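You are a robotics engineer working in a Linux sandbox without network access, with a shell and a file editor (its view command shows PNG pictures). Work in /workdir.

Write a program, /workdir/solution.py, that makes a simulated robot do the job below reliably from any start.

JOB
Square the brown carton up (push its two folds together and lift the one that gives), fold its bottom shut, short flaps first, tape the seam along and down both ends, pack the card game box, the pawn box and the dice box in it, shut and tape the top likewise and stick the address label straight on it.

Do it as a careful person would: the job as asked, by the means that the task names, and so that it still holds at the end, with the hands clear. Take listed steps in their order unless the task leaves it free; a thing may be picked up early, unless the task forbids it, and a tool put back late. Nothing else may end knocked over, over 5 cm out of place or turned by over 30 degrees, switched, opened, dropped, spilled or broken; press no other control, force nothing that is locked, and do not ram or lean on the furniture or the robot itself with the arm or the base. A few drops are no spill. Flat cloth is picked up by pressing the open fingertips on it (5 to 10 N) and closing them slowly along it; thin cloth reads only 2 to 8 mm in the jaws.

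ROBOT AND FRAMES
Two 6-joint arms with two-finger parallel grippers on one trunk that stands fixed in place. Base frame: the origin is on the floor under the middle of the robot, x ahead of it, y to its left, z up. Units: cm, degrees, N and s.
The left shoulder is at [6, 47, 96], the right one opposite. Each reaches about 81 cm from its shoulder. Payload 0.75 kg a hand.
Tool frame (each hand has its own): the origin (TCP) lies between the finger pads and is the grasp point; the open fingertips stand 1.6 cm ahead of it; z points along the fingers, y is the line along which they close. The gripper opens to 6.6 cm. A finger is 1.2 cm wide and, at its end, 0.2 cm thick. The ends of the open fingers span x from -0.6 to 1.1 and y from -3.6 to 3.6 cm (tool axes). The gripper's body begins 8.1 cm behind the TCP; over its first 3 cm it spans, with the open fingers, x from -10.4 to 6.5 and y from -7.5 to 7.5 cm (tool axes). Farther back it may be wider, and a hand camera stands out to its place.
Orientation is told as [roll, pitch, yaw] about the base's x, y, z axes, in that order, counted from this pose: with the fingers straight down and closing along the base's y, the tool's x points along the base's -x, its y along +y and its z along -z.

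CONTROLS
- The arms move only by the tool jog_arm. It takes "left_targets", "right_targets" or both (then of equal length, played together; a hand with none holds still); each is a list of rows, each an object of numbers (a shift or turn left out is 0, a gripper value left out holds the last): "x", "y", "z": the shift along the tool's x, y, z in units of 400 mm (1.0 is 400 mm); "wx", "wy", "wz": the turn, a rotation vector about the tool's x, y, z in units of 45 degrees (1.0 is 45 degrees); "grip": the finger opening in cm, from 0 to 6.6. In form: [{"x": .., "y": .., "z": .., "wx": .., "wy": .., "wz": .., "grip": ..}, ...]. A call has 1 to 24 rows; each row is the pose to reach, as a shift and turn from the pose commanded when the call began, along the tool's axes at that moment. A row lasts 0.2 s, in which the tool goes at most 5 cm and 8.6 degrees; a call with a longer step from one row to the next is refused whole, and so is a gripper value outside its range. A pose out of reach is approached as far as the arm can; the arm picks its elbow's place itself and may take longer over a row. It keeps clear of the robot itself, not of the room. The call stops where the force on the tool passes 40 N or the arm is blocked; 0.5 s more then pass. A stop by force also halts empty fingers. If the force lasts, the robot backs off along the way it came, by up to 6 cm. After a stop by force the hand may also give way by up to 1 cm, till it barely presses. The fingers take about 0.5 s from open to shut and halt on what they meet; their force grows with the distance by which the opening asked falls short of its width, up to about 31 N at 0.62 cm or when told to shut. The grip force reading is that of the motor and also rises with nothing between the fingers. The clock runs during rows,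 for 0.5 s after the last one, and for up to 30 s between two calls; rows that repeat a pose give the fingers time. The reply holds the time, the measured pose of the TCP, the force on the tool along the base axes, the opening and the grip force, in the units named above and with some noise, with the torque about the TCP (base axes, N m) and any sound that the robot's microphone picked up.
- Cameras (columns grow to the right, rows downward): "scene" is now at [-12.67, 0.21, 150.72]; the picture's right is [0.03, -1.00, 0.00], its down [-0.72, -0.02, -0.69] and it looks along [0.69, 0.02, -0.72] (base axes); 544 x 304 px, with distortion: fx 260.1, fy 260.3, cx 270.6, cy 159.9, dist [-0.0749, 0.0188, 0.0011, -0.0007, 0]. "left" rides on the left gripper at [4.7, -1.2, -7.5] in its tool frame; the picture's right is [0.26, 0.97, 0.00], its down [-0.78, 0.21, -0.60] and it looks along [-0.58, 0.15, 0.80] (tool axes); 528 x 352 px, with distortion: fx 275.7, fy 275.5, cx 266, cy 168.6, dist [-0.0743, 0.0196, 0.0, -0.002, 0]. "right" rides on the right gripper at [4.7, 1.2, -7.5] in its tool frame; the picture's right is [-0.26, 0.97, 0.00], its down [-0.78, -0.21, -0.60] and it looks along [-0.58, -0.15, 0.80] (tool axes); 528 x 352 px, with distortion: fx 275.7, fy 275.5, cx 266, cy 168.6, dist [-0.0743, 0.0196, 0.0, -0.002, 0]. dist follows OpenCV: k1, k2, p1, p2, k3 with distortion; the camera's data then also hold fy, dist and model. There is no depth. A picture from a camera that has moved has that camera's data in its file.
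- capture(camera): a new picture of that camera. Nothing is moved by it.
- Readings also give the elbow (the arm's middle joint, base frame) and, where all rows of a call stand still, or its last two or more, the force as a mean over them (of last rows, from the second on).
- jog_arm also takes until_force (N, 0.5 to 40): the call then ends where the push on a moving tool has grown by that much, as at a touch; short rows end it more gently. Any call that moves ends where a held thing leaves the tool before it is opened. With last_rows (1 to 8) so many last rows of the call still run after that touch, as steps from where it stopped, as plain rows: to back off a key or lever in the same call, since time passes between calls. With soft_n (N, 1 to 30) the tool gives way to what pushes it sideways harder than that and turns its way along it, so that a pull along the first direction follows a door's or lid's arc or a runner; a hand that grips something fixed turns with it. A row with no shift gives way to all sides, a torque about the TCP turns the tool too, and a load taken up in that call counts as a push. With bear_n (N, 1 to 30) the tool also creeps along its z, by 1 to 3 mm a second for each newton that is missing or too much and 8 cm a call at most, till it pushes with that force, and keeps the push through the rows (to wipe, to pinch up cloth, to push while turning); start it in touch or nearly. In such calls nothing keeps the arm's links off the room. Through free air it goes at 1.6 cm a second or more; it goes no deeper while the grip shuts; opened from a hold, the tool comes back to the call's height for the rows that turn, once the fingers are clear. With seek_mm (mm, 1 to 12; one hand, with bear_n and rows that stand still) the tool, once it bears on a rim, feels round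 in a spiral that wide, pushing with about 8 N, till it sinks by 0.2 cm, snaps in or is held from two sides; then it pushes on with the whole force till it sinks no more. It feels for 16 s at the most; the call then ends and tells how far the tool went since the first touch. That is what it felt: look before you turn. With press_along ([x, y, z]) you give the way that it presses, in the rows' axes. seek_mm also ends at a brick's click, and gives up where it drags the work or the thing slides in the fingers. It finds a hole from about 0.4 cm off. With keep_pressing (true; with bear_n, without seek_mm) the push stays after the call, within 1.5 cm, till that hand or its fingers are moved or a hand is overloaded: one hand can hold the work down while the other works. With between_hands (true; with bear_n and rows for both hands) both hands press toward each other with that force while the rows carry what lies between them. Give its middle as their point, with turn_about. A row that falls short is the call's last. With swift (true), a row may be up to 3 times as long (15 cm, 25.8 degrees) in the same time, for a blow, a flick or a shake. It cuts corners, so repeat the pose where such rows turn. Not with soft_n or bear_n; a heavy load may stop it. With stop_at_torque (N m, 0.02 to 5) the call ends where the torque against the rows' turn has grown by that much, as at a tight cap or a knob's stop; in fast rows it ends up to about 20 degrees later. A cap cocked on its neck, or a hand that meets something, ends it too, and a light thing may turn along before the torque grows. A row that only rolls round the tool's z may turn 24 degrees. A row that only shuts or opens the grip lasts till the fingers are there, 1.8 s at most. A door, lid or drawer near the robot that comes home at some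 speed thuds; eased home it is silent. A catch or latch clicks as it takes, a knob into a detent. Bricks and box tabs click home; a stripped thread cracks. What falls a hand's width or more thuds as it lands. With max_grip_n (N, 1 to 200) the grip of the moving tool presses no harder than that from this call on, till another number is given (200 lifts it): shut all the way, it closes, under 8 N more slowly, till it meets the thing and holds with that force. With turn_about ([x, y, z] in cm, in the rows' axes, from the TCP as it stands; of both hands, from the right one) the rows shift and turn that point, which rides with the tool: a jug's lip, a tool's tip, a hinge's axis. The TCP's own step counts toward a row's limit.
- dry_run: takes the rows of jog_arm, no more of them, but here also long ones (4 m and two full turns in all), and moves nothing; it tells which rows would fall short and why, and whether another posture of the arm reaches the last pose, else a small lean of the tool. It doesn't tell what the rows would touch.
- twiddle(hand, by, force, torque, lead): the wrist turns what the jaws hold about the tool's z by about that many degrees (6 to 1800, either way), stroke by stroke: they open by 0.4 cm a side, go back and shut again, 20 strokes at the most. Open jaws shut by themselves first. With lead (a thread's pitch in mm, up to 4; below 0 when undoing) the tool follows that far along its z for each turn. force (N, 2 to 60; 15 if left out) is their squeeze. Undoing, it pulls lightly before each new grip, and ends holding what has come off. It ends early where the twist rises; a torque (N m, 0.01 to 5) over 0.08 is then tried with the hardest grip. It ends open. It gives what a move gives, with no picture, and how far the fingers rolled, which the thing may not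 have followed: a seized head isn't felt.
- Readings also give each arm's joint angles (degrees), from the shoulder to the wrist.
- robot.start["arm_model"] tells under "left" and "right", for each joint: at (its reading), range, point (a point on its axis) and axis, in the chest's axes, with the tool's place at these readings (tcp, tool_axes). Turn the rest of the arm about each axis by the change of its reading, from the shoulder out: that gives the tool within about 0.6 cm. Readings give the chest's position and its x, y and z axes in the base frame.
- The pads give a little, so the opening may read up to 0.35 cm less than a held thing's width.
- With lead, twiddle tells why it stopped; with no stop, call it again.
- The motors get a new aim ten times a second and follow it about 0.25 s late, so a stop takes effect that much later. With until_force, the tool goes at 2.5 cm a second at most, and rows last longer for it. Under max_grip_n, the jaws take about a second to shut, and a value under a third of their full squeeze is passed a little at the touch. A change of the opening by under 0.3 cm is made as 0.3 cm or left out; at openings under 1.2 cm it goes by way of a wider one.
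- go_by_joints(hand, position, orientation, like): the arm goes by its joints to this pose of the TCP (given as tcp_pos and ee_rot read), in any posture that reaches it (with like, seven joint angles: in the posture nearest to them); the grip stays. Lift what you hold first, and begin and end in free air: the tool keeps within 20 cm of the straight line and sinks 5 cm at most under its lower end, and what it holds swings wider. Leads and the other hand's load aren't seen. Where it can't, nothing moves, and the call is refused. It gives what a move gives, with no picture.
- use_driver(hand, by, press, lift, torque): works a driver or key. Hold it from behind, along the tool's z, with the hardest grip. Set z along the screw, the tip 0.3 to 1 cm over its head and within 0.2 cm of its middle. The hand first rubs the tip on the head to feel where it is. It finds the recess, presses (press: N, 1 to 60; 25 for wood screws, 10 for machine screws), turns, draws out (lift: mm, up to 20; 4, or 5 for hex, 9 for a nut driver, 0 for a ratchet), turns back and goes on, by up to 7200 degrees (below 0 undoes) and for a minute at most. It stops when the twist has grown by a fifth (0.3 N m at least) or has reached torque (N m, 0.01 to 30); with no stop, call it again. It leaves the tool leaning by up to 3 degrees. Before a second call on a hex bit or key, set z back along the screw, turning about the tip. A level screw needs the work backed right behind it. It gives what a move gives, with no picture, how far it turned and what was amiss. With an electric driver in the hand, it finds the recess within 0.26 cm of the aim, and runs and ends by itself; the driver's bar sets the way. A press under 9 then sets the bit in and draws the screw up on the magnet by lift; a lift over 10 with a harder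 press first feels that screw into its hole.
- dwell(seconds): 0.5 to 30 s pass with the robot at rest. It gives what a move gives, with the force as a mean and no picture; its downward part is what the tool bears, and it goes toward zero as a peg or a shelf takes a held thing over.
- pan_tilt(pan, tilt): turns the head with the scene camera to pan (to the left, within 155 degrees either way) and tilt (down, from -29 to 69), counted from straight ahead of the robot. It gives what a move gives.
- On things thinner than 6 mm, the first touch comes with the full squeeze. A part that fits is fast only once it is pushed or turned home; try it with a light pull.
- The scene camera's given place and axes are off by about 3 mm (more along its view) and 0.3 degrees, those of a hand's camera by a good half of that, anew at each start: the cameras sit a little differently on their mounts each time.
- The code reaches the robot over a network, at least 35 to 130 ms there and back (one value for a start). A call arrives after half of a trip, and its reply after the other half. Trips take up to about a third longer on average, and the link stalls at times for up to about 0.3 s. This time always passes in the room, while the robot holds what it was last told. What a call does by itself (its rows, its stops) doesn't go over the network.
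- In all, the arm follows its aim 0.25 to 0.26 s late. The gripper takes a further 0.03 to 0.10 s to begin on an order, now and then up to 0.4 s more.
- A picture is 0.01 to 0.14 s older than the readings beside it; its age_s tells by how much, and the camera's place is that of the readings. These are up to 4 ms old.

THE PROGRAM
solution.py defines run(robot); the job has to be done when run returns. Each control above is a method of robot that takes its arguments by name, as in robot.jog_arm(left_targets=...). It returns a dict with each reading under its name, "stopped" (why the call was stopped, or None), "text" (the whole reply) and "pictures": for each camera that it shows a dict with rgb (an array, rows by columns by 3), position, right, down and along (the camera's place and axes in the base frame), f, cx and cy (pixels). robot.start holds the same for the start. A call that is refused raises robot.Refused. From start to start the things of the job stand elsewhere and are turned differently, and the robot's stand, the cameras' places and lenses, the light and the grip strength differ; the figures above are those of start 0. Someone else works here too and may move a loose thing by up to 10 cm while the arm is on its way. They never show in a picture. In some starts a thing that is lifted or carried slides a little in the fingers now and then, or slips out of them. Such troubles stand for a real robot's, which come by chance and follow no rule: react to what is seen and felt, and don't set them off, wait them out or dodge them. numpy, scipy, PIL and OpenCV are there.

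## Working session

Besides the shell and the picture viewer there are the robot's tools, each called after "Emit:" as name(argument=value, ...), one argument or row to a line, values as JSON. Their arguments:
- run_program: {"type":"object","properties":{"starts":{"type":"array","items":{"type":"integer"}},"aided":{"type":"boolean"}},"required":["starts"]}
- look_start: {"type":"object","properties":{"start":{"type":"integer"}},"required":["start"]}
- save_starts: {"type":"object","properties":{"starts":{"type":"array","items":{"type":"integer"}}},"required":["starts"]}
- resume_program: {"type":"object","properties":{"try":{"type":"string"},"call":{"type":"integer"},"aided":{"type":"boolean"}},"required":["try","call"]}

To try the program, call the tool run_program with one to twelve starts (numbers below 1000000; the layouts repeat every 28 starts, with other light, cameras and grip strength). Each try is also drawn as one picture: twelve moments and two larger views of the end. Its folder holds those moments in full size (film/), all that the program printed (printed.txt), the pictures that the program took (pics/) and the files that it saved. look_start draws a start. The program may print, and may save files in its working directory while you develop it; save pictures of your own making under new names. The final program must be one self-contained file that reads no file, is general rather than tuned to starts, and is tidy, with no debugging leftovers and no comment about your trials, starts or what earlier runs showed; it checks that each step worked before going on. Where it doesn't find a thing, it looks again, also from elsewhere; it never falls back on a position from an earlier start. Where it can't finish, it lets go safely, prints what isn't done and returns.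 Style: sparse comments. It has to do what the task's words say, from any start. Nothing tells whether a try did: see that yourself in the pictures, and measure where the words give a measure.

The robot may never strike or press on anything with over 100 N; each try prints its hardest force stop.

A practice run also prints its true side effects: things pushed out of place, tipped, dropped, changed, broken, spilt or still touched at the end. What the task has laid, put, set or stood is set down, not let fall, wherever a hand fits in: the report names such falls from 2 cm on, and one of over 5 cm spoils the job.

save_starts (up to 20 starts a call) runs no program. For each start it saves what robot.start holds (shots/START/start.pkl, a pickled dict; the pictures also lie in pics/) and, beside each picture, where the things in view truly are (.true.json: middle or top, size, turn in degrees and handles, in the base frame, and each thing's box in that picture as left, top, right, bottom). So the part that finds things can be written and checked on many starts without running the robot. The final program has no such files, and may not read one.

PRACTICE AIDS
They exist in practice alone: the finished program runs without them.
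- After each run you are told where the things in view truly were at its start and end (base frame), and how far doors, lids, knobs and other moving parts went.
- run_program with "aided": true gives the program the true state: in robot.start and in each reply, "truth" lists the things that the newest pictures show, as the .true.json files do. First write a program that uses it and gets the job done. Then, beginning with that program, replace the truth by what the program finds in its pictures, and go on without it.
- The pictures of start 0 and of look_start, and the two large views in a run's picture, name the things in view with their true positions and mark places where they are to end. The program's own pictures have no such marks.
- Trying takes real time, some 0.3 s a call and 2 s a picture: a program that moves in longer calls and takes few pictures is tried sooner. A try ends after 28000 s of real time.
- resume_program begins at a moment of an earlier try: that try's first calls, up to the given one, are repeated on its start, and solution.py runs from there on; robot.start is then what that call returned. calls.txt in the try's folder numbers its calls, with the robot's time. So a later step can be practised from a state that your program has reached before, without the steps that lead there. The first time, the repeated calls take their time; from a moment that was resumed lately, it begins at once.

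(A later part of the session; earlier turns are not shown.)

```bash
cd /workdir && ls && wc -l src/*
```

```text
__pycache__
dev.py
dry.py
dryall
ed.py
exp
layouts.py
lg
lib.py
mk
mont.py
old
pics
rect.py
runs
see
shape.py
shots
solution.py
src
start0
t_cal.py
t_fit.py
t_fit2.py
t_grid.py
t_gun.py
tmp
   211 src/10_geom.py
   407 src/20_arm.py
    95 src/30_board.py
   102 src/35_sight.py
    66 src/40_carton.py
   129 src/45_tape.py
   247 src/50_station.py
   567 src/60_steps.py
   167 src/90_dev.py
  1991 total
Run 057: fingertip ENDS are frictionless on walls (squeeze does not lift). Call 220 = bottom taped, gun back, hands free. Trying V-block corner grip with pad edges.
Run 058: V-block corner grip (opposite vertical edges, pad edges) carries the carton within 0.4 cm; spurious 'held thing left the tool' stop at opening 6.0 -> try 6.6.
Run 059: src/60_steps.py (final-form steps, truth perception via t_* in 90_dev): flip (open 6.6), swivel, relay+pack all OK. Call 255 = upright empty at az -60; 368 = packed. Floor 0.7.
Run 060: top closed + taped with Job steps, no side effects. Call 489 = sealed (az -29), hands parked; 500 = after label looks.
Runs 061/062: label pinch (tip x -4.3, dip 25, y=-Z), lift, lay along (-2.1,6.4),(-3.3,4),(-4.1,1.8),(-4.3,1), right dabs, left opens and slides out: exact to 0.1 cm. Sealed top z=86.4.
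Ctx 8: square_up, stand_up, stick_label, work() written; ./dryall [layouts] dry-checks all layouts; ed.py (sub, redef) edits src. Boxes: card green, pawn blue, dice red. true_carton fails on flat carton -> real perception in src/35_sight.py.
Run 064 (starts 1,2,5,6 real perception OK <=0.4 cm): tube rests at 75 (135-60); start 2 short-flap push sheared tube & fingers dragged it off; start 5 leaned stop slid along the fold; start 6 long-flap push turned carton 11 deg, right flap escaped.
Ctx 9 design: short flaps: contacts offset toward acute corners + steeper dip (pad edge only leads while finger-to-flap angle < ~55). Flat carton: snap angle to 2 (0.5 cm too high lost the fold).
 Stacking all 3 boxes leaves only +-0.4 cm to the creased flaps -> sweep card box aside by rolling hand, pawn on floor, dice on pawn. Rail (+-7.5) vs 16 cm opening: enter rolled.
```

```bash
cd /workdir && cat src/10_geom* src/20_arm*
```

```text
"""Squares a carton, tapes its bottom, packs it, tapes its top and labels it. Units: cm, degrees."""
import contextlib
import copy
import itertools
import re

import cv2
import numpy as np
from scipy.optimize import least_squares, minimize
from scipy.spatial.distance import cdist
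from scipy.spatial.transform import Rotation

X, Y, Z = np.eye(3)
DOWN = np.diag([-1.0, 1.0, -1.0])
TABLE = 75.9


class Failed(Exception):
    pass


class Jammed(Failed):
    pass


def vec(*a):
    return np.array(a, float)


def unit(v):
    return np.asarray(v, float) / np.linalg.norm(v)


def turn(w):
    return cv2.Rodrigues(np.radians(np.asarray(w, float)))[0]


def turn_of(R):
    return Rotation.from_matrix(R).as_rotvec(degrees=True)


def from_rpy(angles):
    return Rotation.from_euler('xyz', angles, degrees=True).as_matrix() @ DOWN


def to_rpy(R):
    return Rotation.from_matrix(R @ DOWN).as_euler('xyz', degrees=True)


def aim(z, y):
    """Axes with this z and a y as near to the given one as can be."""
    z = unit(z)
    y = unit(y - z * (z @ y))
    return np.column_stack([np.cross(y, z), y, z])


def sind(a):
    return np.sin(np.radians(a))


def cosd(a):
    return np.cos(np.radians(a))


def wrap(a, period=360):
    return (a + period / 2) % period - period / 2


def heading(azimuth, dip=0):
    return vec(cosd(azimuth) * cosd(dip), sind(azimuth) * cosd(dip), -sind(dip))


def pointing(azimuth, dip):
    """Tool axes that point this way, with the fingers side by side and the camera underneath."""
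    return aim(heading(azimuth, dip), heading(azimuth + 90))


class Pose:
    def __init__(self, p=(0, 0, 0), R=np.eye(3)):
        self.p, self.R = np.array(p, float), np.array(R, float)

    def __matmul__(self, other):
        if isinstance(other, Pose):
            return Pose(self.p + self.R @ other.p, self.R @ other.R)
        return self.p + np.asarray(other, float) @ self.R.T

    def inv(self):
        return Pose(-self.R.T @ self.p, self.R.T)

    def shifted(self, d):
        return Pose(self.p + d, self.R)

    def turned(self, w, about=None):
        about = self.p if about is None else about
        return Pose(about + turn(w) @ (self.p - about), turn(w) @ self.R)

    def nudged(self, x):
        return Pose(self.p + x[3:6], turn(x[:3]) @ self.R)

    def minus(self, other):
        return np.r_[turn_of(self.R @ other.R.T), self.p - other.p]

    def toward(self, other, part):
        return self.nudged(other.minus(self) * part)

    @property
    def yaw(self):
        return np.degrees(np.arctan2(self.R[1, 0], self.R[0, 0]))


def flat_pose(x, y, yaw, z=TABLE):
    return Pose((x, y, z), turn(Z * yaw))


class Block:
    """A solid box between two corners given in its own frame."""

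    def __init__(self, pose, low, high):
        self.pose, self.low, self.high = pose, vec(*low), vec(*high)

    def distance(self, points):
        local = (points - self.pose.p) @ self.pose.R
        out = np.maximum(self.low - local, local - self.high)
        return np.linalg.norm(np.maximum(out, 0), axis=-1) + np.minimum(out.max(-1), 0)

    def points(self, count=2):
        return self.pose @ np.array(list(itertools.product(*np.linspace(self.low, self.high, count).T)))


class Camera:
    def __init__(self, name, picture):
        self.name, self.image = name, np.asarray(picture['rgb'], np.float32)
        axes = np.column_stack([picture[k] for k in ('right', 'down', 'along')])
        self.pose = Pose(picture['position'], Rotation.from_matrix(axes).as_matrix())
        self.f = vec(picture['f'], picture.get('fy', picture['f']))
        self.centre = vec(picture['cx'], picture['cy'])
        self.dist = np.array(picture.get('dist', np.zeros(5)), float)

    def at(self, pose):
        other = copy.copy(self)
        other.pose = pose
        return other

    def project(self, points):
        c = (points - self.pose.p) @ self.pose.R
        depth = np.maximum(c[..., 2], 1e-3)
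        x, y = c[..., 0] / depth, c[..., 1] / depth
        k1, k2, p1, p2, k3 = self.dist
        r2 = np.minimum(x * x + y * y, 2.5)
        gain = 1 + r2 * (k1 + r2 * (k2 + r2 * k3))
        u = x * gain + 2 * p1 * x * y + p2 * (r2 + 2 * x * x)
        v = y * gain + 2 * p2 * x * y + p1 * (r2 + 2 * y * y)
        return np.clip(np.stack([u, v], -1) * self.f + self.centre, -3000, 3000)

    def rays(self, pixels):
        K = np.array([[self.f[0], 0, self.centre[0]], [0, self.f[1], self.centre[1]], [0, 0, 1]])
        flat = cv2.undistortPoints(np.asarray(pixels, float).reshape(-1, 1, 2), K, self.dist).reshape(-1, 2)
        return np.c_[flat, np.ones(len(flat))] @ self.pose.R.T

    def on_level(self, pixels, z):
        rays = self.rays(pixels)
        return self.pose.p + rays * (z - self.pose.p[2]) / rays[:, 2:]

    def pixels(self, uv, image=None):
        """Values at these pixels; not a number outside the picture."""
        image = self.image if image is None else image
        uv = np.asarray(uv, np.float32)
        flat = uv.reshape(-1, 2)
        padded = np.resize(flat, (len(flat) // 1024 + 1, 1024, 2))
        out = cv2.remap(image, padded, None, cv2.INTER_LINEAR, borderMode=cv2.BORDER_CONSTANT,
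                        borderValue=(np.nan,) * 4)
        return out.reshape(-1, *image.shape[2:])[:len(flat)].reshape(*uv.shape[:-1], *image.shape[2:])

    def sample(self, points, image=None):
        return self.pixels(self.project(points), image)

    def covered(self, solids):
        """The pixels of these convex solids, each given by its corners."""
        mask = np.zeros(self.image.shape[:2], np.uint8)
        for corners in solids:
            if ((corners - self.pose.p) @ self.pose.R[:, 2]).min() > 0.5:
                cv2.fillConvexPoly(mask, cv2.convexHull(np.round(self.project(corners)).astype(np.int32)), 1)
        return mask > 0

    def across(self, points, tangents, reach, half=0.4):
        """Colour profiles across lines, in half pixels from their left to their right as seen."""
        uv = self.project(points)
        along = self.project(points + tangents * half) - uv
        normal = np.c_[-along[:, 1], along[:, 0]] / (np.linalg.norm(along, axis=1, keepdims=True) + 1e-9)
        steps = np.arange(-reach, reach + 0.01, 0.5)[None, :, None] * normal[:, None]
        profiles = sum(self.pixels((uv + k * along)[:, None] + steps) for k in (-1, -0.5, 0, 0.5, 1)) / 5
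        return uv, normal, profiles


def peaks(response):
    """Offset (pixels from the middle) and height of each profile's best inner peak."""
    response = np.nan_to_num(response)
    rows, best = np.arange(len(response)), response.argmax(1)
    inner = np.clip(best, 1, response.shape[1] - 2)
    a, b, c = (response[rows, inner + k] for k in (-1, 0, 1))
    fine = np.clip(0.5 * (a - c) / (a - 2 * b + c - 1e-9), -0.5, 0.5)
    return (inner + fine - (response.shape[1] - 1) / 2) / 2, np.where(best == inner, b, 0)


def saturation(rgb):
    return (rgb.max(-1) - rgb.min(-1)) / (rgb.max(-1) + 5)


def tip(p, R, at=(0, 0, 1.6)):
    """The tool pose that puts the fingertips, or another point of the tool, at p."""
    return Pose(np.asarray(p, float) - R @ np.asarray(at, float), R)


JOINTS = [0, 1, 3, 4, 5, 6]
# Degrees by which a joint trails: by friction alone, and per kg m of load by friction and by giving way.
LAG = vec(0.17, 0.27, 0.25, 0.22, 0.18, 0.28)
LOAD_LAG = vec(0.0, 0.8, 0.7, 2.0, 1.0, 1.0)
SAG = vec(3.0, 1.35, 1.35, 4.0, 3.0, 4.0)
STIFFNESS = vec(1.05, 4.6, 4.0, 0.6, 1.1, 0.18)  # N m per degree
MOST_STRAIN = vec(3.0, 0.0, 0.0, 2.0, 1.2, 1.0)
# Joint offsets, then the camera's turn and shift on its mount, then the shift of the arm's foot.
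CALIBRATION_SPREAD = np.r_[[2.5] * 6, [0.2] * 3, [0.2] * 3, 0.7, 0.7, 0.15]
# Corners of the gripper's rail, of the housing opposite its camera, and of that camera.
HAND = np.vstack([list(itertools.product(*sides)) for sides in (
    ((-2.5, 2.5), np.linspace(-7.6, 7.6, 7), (-10.3, -7.6)),
    ((-11.5, -9, -6.5), (-3, 0, 3), (-14, -9.5)),
    ((4.5, 6.4), (-2.5, 0, 2.5), (-9.5, -7.3)))])


def finger_points(opening, side, spare=0.0):
    return np.array([(x * (0.55 + 0.34 * back + spare), side * (opening / 2 + y), 1.6 - back + spare) for x in (-1, 1)
                     for back in (0, 1.3, 2.6, 4.4, 6.6) for y in (0.07 * back - spare, 0.2 + 0.39 * back + spare)])


def hand_points(opening):
    return np.vstack([HAND, finger_points(opening, -1)[1::2], finger_points(opening, 1)[1::2]])


class Arm:
    """Kinematics of one arm, with what pictures of the board have told about its errors."""

    def __init__(self, name, start):
        model, chest = start['arm_model'][name], np.array(start['chest position'], float)
        self.name, self.side = name, 1 if name == 'left' else -1
        self.home = np.array(model['at'])[JOINTS]
        self.limits = np.array(model['range'])[JOINTS]
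        self.points = np.array(model['point'])[JOINTS] + chest
        self.axes = np.array([unit(model['axis'][j]) for j in JOINTS])
        self.tool = Pose(model['tcp'] + chest, Rotation.from_matrix(np.array(model['tool_axes']).T).as_matrix())
        self.errors = np.zeros(len(CALIBRATION_SPREAD))
        self.doubt = np.diag(CALIBRATION_SPREAD ** 2)
        self.trim = np.zeros(6)
        self.read(start)
        self.mount = self.reading.inv() @ Camera(name, start['pictures'][name]).pose
        self.empty()
        self.restart()

    def empty(self):
        """Forgets what the hand held: its name and width, mass and middle, outline, and the way it came."""
        self.held, self.load, self.cargo, self.trail = None, (0.0, np.zeros(3)), np.zeros((0, 3)), []
        self.contact = Z

    def read(self, reply):
        self.reading = Pose(reply[self.name + '_tcp_pos'], from_rpy(reply[self.name + '_ee_rot']))
        self.joints = np.array(reply[self.name + '_joint angles'])[JOINTS]
        self.opening, self.squeeze = reply[self.name + '_gripper_width'], reply[self.name + '_gripper_force']
        self.force = np.array(reply[self.name + '_ft_force']) #dev

    def restart(self, command=None):
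        self.command, self.adrift = command or self.reading, command is None
        self.goal, self.goal_joints = self.pose, self.joints + self.errors[:6]
        self.lead, self.push, self.strain = np.zeros(6), np.zeros(3), np.zeros(6)

    def chain(self, q):
        R, t, points, axes = np.eye(3), np.zeros(3), [], []
        for point, axis, angle in zip(self.points, self.axes, q - self.home):
            points.append(R @ point + t)
            axes.append(R @ axis)
            step = turn(axis * angle)
            t, R = t + R @ (point - step @ point), R @ step
        return Pose(t, R) @ self.tool, np.array(points), np.array(axes)

    @property
    def bounds(self):
        return self.limits.T + self.errors[:6] + [[2], [-2]]

    def solve(self, pose, q, rounds=30, free_wrist=False):
        """True joint angles near q for this pose, and how far they miss it."""
        pose = pose.shifted(-self.errors[12:])
        low, high = self.bounds + free_wrist * np.outer([-999, 999], [0, 0, 0, 1, 1, 1])
        for _ in range(rounds):
            now, points, axes = self.chain(q)
            miss = np.r_[pose.p - now.p, 20 * cv2.Rodrigues(pose.R @ now.R.T)[0].ravel()]
            if np.linalg.norm(miss) < 0.01:
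                break
            J = np.vstack([np.cross(axes, now.p - points).T, 20 * axes.T])
            step = np.degrees(J.T @ np.linalg.solve(J @ J.T + 0.3 * np.eye(6), miss))
            q = np.clip(q + step / max(1, np.abs(step).max() / 20), low, high)
        return q, np.linalg.norm(miss)

    def postures(self, pose):
        """The joint angles for this pose with the wrist bent either way."""
        wrist = pose @ (-20 * Z) - self.points[1]
        if np.linalg.norm(wrist) > 62:
            return []
        seed = vec(-self.side * np.degrees(np.arctan2(wrist[1], wrist[0])), 10, 90, 0, 60, 0)
        q, miss = self.solve(pose, seed, rounds=80, free_wrist=True)
        both = [wrap(q), wrap(q * [1, 1, 1, 1, -1, 1] + [0, 0, 0, 180, 0, 180])]
        return [q for q, miss in (self.solve(pose, q) for q in both) if miss < 0.3]

    def follow(self, q, poses):
        """Joint angles along straight legs through the poses; None if out of reach or if the wrist would whirl."""
        track = [q]
        for a, b in zip(poses, poses[1:]):
            gap = b.minus(a)
            count = int(max(np.linalg.norm(gap[:3]) / 8, np.linalg.norm(gap[3:]) / 3)) + 1
            for i in range(count):
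                q, miss = self.solve(a.toward(b, (i + 1) / count), q)
                if miss > 0.5 or np.abs(q - track[-1]).max() > 25:
                    return None
                track.append(q)
        return np.array(track)

    def best_track(self, poses):
        """The easiest way through the poses from any posture, with its cost."""
        tracks = [t for t in (self.follow(q, poses) for q in self.postures(poses[0])) if t is not None]
        costs = [np.abs(np.diff(t, axis=0)).max(initial=0) + np.abs(t[0] - self.goal_joints).max() / 20
                 + np.maximum(15 - np.minimum(t - self.bounds[0], self.bounds[1] - t), 0).max() for t in tracks]
        return (tracks[np.argmin(costs)], min(costs)) if tracks else (None, np.inf)

    def either_way(self, poses):
        """These poses or the same with the hand rolled half round, whichever is easier."""
        rolled = [pose @ Pose(R=turn(180 * Z)) for pose in poses]
        return min(poses, rolled, key=lambda way: self.best_track(way)[1])

    def hull(self, q):
        """Balls that cover the arm, the hand and what it holds: middles and radii."""
        tool, points, _ = self.chain(q)
        wrist = tool @ (-20 * Z)
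        links = np.vstack([np.linspace(points[1], points[2], 5), np.linspace(points[2], wrist, 9),
                           np.linspace(wrist, tool @ (-13 * Z), 3)])
        hand = tool @ np.vstack([hand_points(self.opening), self.cargo])
        return np.vstack([links, hand]) + self.errors[12:], np.r_[[3.8] * len(links), [0] * len(hand)]

    def true_pose(self, errors):
        change = self.chain(self.joints + errors[:6])[0].minus(self.chain(self.joints)[0])
        return self.reading.nudged(change).shifted(errors[12:])

    @property
    def pose(self):
        return self.true_pose(self.errors)

    @property
    def eye(self):
        return self.mount.nudged(self.errors[6:12])

    def camera_pose(self, errors=None):
        errors = self.errors if errors is None else errors
        return self.true_pose(errors) @ self.mount.nudged(errors[6:12])

    def learn(self, seen, spread):
        """Kalman update with a camera pose measured on the board."""
        noise = spread + np.diag(np.repeat([0.15, 0.08], 3) ** 2)
        errors = self.errors.copy()
        for _ in range(2):
            guess = self.camera_pose(errors)
            H = np.array([self.camera_pose(errors + 0.1 * e).minus(guess) * 10 for e in np.eye(len(errors))]).T
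            gain = self.doubt @ H.T @ np.linalg.inv(H @ self.doubt @ H.T + noise)
            errors = self.errors + gain @ (seen.minus(guess) + H @ (errors - self.errors))
        change = errors - self.errors
        self.errors, self.doubt = errors, self.doubt - gain @ H @ self.doubt
        self.goal_joints = self.goal_joints + change[:6]
        self.goal = self.chain(self.goal_joints)[0].shifted(errors[12:])

    def levers(self, q):
        tool, points, axes = self.chain(q)
        return np.cross(axes, tool @ self.contact - points) / 100

    def torques(self, q):
        """What the weight of the arm and its load puts on each joint (kg m)."""
        tool, points, axes = self.chain(q)
        masses = ((0.8, 0.35 * points[1] + 0.65 * points[2], 2), (0.75, (points[2] + tool @ (-20 * Z)) / 2, 3),
                  (0.8, tool @ (-11 * Z), 6), (self.load[0], tool @ self.load[1], 6))
        return sum(mass * np.cross(axes, at - points)[:, 2] * (np.arange(6) < joints) for mass, at, joints in masses) / -100

    def needed_strain(self):
        """How far to lead the soft joints so that they stop giving way to the present load."""
        miss = self.goal_joints - self.joints - self.errors[:6]
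        return np.clip(self.strain + 0.8 * miss, -MOST_STRAIN, MOST_STRAIN)

    def plan(self, poses, push, strain, ramp):
        """For each pose the push (N), the joint angles, the side of their friction, and the pose to command."""
        q, lead, steps = self.goal_joints, self.lead, []
        efforts = np.linspace(np.r_[self.push, self.strain], np.r_[push, strain], ramp + 1)
        for k, pose in enumerate(poses):
            push, strain = np.split(efforts[min(k + 1, ramp)], [3])
            after, miss = self.solve(pose, q)
            if miss > 1.5:
                raise Failed(f'the {self.name} hand cannot reach {np.round(pose.p)}')
            torques = self.torques(after)
            q, lead = after, np.clip(lead + 6 * (after - q), -1, 1)
            ahead = lead * (LAG + LOAD_LAG * np.abs(torques)) - SAG * torques + self.trim
            ahead = ahead + self.levers(q) @ push / STIFFNESS + strain
            steps.append((pose, push, strain, q, lead, self.chain(q - self.errors[:6] + ahead)[0]))
        return steps

    def row(self, command, grip):
        local = self.command.inv() @ command
        values = np.r_[local.p / 40, turn_of(local.R) / 45]
        row = dict(zip(('x', 'y', 'z', 'wx', 'wy', 'wz'), map(float, values)))
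        return row if grip is None else dict(row, grip=float(grip))


def short_steps(plans):
    """Splits the steps whose commands lie farther apart than a row may go."""
    short, last = {arm: [] for arm in plans}, {arm: arm.command for arm in plans}
    for steps in zip(*plans.values()):
        gaps = [step[-1].minus(last[arm]) for arm, step in zip(plans, steps)]
        count = int(max(max(np.linalg.norm(g[:3]) / 8.4, np.linalg.norm(g[3:]) / 4.8) for g in gaps)) + 1
        for arm, step in zip(plans, steps):
            short[arm] += [(*step[:-1], last[arm].toward(step[-1], (i + 1) / count)) for i in range(count)]
            last[arm] = step[-1]
    return short


class Body:
    """Both arms and the cameras, moved along paths of true poses."""

    def __init__(self, robot):
        self.robot = robot
        self.left, self.right = Arm('left', robot.start), Arm('right', robot.start)
        self.arms, self.sounds = (self.left, self.right), ''
        self.things = {'table': Block(Pose(), (0, -99, 0), (150, 99, TABLE)),
                       'stand': Block(Pose(), (-40, -60, 0), (21, 60, 83.5))}

    def take(self, reply):
        self.left.read(reply)
        self.right.read(reply)
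        self.sounds += str(reply.get('heard') or '')
        return reply

    def heard(self, sound):
        """Whether this sound has come since the last time of asking."""
        found, self.sounds = sound in self.sounds, self.sounds.replace(sound, '')
        return found

    def drive(self, paths, speed=15.0, grip=None, push=None, firm=False, spin=32.0, **options):
        """Plays {arm: poses} together at this speed (cm/s), each hand pushing with the force given for it."""
        fine, ramp = {arm: [arm.goal] for arm in paths}, 0
        pushes = {arm: np.zeros(3) if push is None else push.get(arm, np.zeros(3)) for arm in paths}
        change = max(np.linalg.norm(pushes[arm] - arm.push) for arm in paths)
        for k in range(max(map(len, paths.values()))):
            legs = {arm: (fine[arm][-1], poses[min(k, len(poses) - 1)]) for arm, poses in paths.items()}
            gaps = [b.minus(a) for a, b in legs.values()]
            count = max(max(np.linalg.norm(g[3:]) / speed, np.linalg.norm(g[:3]) / spin) for g in gaps)
            count = max(1, int(np.ceil(max(count / 0.2, 0 if k else change / 2.5) - 1e-6)))
            ramp = ramp or count
            for arm, (a, b) in legs.items():
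                fine[arm] += [a.toward(b, (i + 1) / count) for i in range(count)]
        plans = {arm: arm.plan(poses[1:], pushes[arm], arm.needed_strain() * firm, ramp) for arm, poses in fine.items()}
        self.play(plans, grip if isinstance(grip, dict) else dict.fromkeys(paths, grip), options)

    def play(self, plans, grips, options):
        losses = 0
        while any(plans.values()):
            plans = short_steps(plans)
            rows = {arm.name + '_targets': [arm.row(step[-1], grips.get(arm)) for step in steps[:24]]
                    for arm, steps in plans.items()}
            stopped = self.take(self.robot.jog_arm(**rows, **options))['stopped']
            # A pad that comes off the card also counts as a thing lost, so the opening decides.
            row = stopped and re.search(r'row (\d+)', stopped)
            done = int(row[1]) - 1 if row else 0 if stopped else 24
            for arm, steps in plans.items():
                arm.trail += [step[3] for step in steps[:done:4]]
                arm.goal, arm.push, arm.strain, arm.goal_joints, arm.lead, arm.command = steps[:24][-1]
                if stopped:
                    arm.restart()
            self.check_holds()
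            losses += bool(stopped)
            if stopped and ('left the tool' not in stopped or losses > 5):
                raise Failed(stopped)
            plans = {arm: steps[done:] for arm, steps in plans.items()}

    def move(self, arm, *poses, **options):
        self.drive({arm: poses}, **options)

    def glide(self, arm, *stops):
        """Moves gently through these joint angles."""
        stops = [arm.goal_joints, *stops]
        track = np.vstack([np.linspace(a, b, int(np.abs(b - a).max() / 24) + 2)[1:] for a, b in zip(stops, stops[1:])])
        self.move(arm, *(arm.chain(q)[0].shifted(arm.errors[12:]) for q in track), spin=41)

    def settle(self, *arms, within=0.2, tries=2):
        """Trims the command until the readings are at the goal; for free air only."""
        for _ in range(tries):
            misses = {arm: arm.goal.minus(arm.pose) for arm in arms}
            off = [arm for arm, m in misses.items() if np.linalg.norm(m * np.repeat([0.2, 1], 3)) > within]
            if not off:
                return
            for arm in off:
                miss = arm.goal_joints - arm.joints - arm.errors[:6]
                miss[np.abs(miss) < 0.12] = 0
                arm.trim = np.clip(arm.trim + 0.7 * miss * (np.abs(arm.lead) == 1), -1.5, 1.5)
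                arm.lead = np.where(miss == 0, arm.lead, np.sign(miss))
            self.drive({arm: [arm.goal] for arm in off})

    def grip(self, arm, opening, force=200):
        rows = {arm.name + '_targets': [arm.row(arm.command, opening)] * 2}
        if self.take(self.robot.jog_arm(**rows, max_grip_n=force))['stopped']:
            arm.restart()

    def seize(self, arm, name, least, most, force=200):
        """Shuts the fingers on a thing, which has to keep them so far apart."""
        self.grip(arm, 0, force)
        S(arm) #dev
        if not least <= arm.opening <= most:
            raise Failed(f'the fingers missed the {name}')
        arm.held, arm.trail = (name, least), [arm.goal_joints]

    def release(self, arm, opening):
        arm.empty()
        self.grip(arm, opening)

    def check_holds(self):
        for arm in self.arms:
            if arm.held and arm.opening < 0.8 * arm.held[1]:
                name = arm.held[0]
                arm.empty()
                raise Failed(f'the {name} slipped out of the fingers')

    def let_go(self):
        """Takes back what the hands carry, opens them and draws them clear."""
        paths = {}
        for arm in self.arms:
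            with contextlib.suppress(Failed):
                for q in arm.trail[::-1] if arm.held else ():
                    self.jump(arm, q)
            arm.empty()
            back = Z if arm.goal.R[2, 2] < -0.85 else unit(0.3 * Z - arm.goal.R[:, 2])
            paths[arm], q = [arm.goal] * 3, arm.goal_joints
            for distance in range(2, 25, 2):
                if self.room(arm, [q])[0] > (3 if distance > 10 else 9):
                    break
                q, miss = arm.solve(arm.goal.shifted(distance * back), q)
                paths[arm] += [arm.goal.shifted(distance * back)] * int(miss < 1)
        with contextlib.suppress(Failed):
            self.drive(paths, speed=8, grip=6.6, max_grip_n=200)

    def room(self, arm, track, ignore=()):
        """For each set of joint angles, the least distance between this arm and anything else."""
        other = self.left if arm is self.right else self.right
        others, reach = other.hull(other.goal_joints)
        blocks = [block for name, block in self.things.items() if name not in ignore]
        return np.array([min((cdist(points, others) - reach - radii[:, None]).min() - 1,
                             *((block.distance(points) - radii).min() for block in blocks))
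                         for points, radii in map(arm.hull, track)])

    def effort(self, arm, poses, *touched):
        """How awkward and how cramped it is for this arm to follow the poses."""
        track, cost = arm.best_track(poses)
        return cost if track is None else cost + 8 * max(0, 2.5 - self.room(arm, track, ('table', *touched)).min())

    def jump(self, arm, q, splits=3):
        """Goes by the joints, which also makes the commanded pose known."""
        aimed = np.clip(q - arm.errors[:6] - SAG * arm.torques(q), *(arm.limits + [0.5, -0.5]).T)
        command = arm.chain(aimed)[0]
        try:
            reply = self.robot.go_by_joints(hand=arm.name, position=command.p.tolist(),
                                            orientation=to_rpy(command.R).tolist(), like=np.insert(aimed, 2, 0).tolist())
        except self.robot.Refused as refusal:
            if not splits:
                raise Failed(f'the {arm.name} arm would not move: {refusal}')
            self.jump(arm, (arm.goal_joints + q) / 2, splits - 1)
            return self.jump(arm, q, splits - 1)
        stopped = self.take(reply)['stopped']
        arm.restart(None if stopped else command)
        arm.trim, arm.trail = np.zeros(6), arm.trail + [arm.goal_joints]
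        self.check_holds()
        if stopped:
            raise Failed(f'the {arm.name} arm was stopped: {stopped}')

    def travel(self, arm, goal):
        """Goes to these joint angles, over and around what is in the way."""
        start, chance = arm.goal_joints, np.random.default_rng(0)
        up, out = vec(0, -12, 0, 0, 0, 0), vec(-15, 0, 0, 0, 0, 0)
        routes = [[]] + [[start + a * up + c * out, goal + b * up + c * out]
                         for c in (0, 1, 3) for a, b in ((1, 1), (2, 2), (3, 3), (1, 3), (3, 1))]
        routes += [[start + up, (start + goal) / 2 + 2 * up + chance.normal(0, 30, 6), goal + up] for _ in range(30)]
        ends = self.room(arm, [start, goal]).min()
        best = (-np.inf, None)
        for route in routes:
            stops = [start, *np.clip(np.reshape(route, (-1, 6)), *arm.bounds), goal]
            legs = [np.linspace(a, b, int(np.abs(b - a) @ (1, 1, 0.8, 0.4, 0.4, 0.2) / 4) + 2)
                    for a, b in zip(stops, stops[1:])]
            best = max(best, (self.room(arm, np.vstack(legs)).min(), stops), key=lambda choice: choice[0])
            if best[0] > min(3.5, ends - 0.2):
                break
        if best[0] < min(1.0, ends - 0.5):
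            raise Failed(f'the {arm.name} arm found no free way')
        for q in best[1][1:]:
            self.jump(arm, q)

    def reach(self, arm, pose, then=(), **options):
        """Goes through free air to the pose, in a posture from which the further poses can be followed."""
        track, _ = arm.best_track([pose, *then])
        if track is None:
            raise Failed(f'the {arm.name} arm has no posture for the work at {np.round(pose.p)}')
        straight = arm.follow(arm.goal_joints, [arm.goal, pose])
        direct = straight is not None and np.abs(straight[-1] - track[0]).max() < 20 and not arm.adrift
        if direct:
            room = self.room(arm, straight)
            direct = room.min() > min(2.5, room[0] - 0.2, room[-1] - 0.2) and np.abs(np.diff(straight, axis=0)).max() < 16
        if not direct:
            self.travel(arm, track[0])
        self.move(arm, pose, **{'speed': 20, 'spin': 40, **options})

    def picture(self, name):
        return Camera(name, self.robot.capture(camera=name)['pictures'][name])
```

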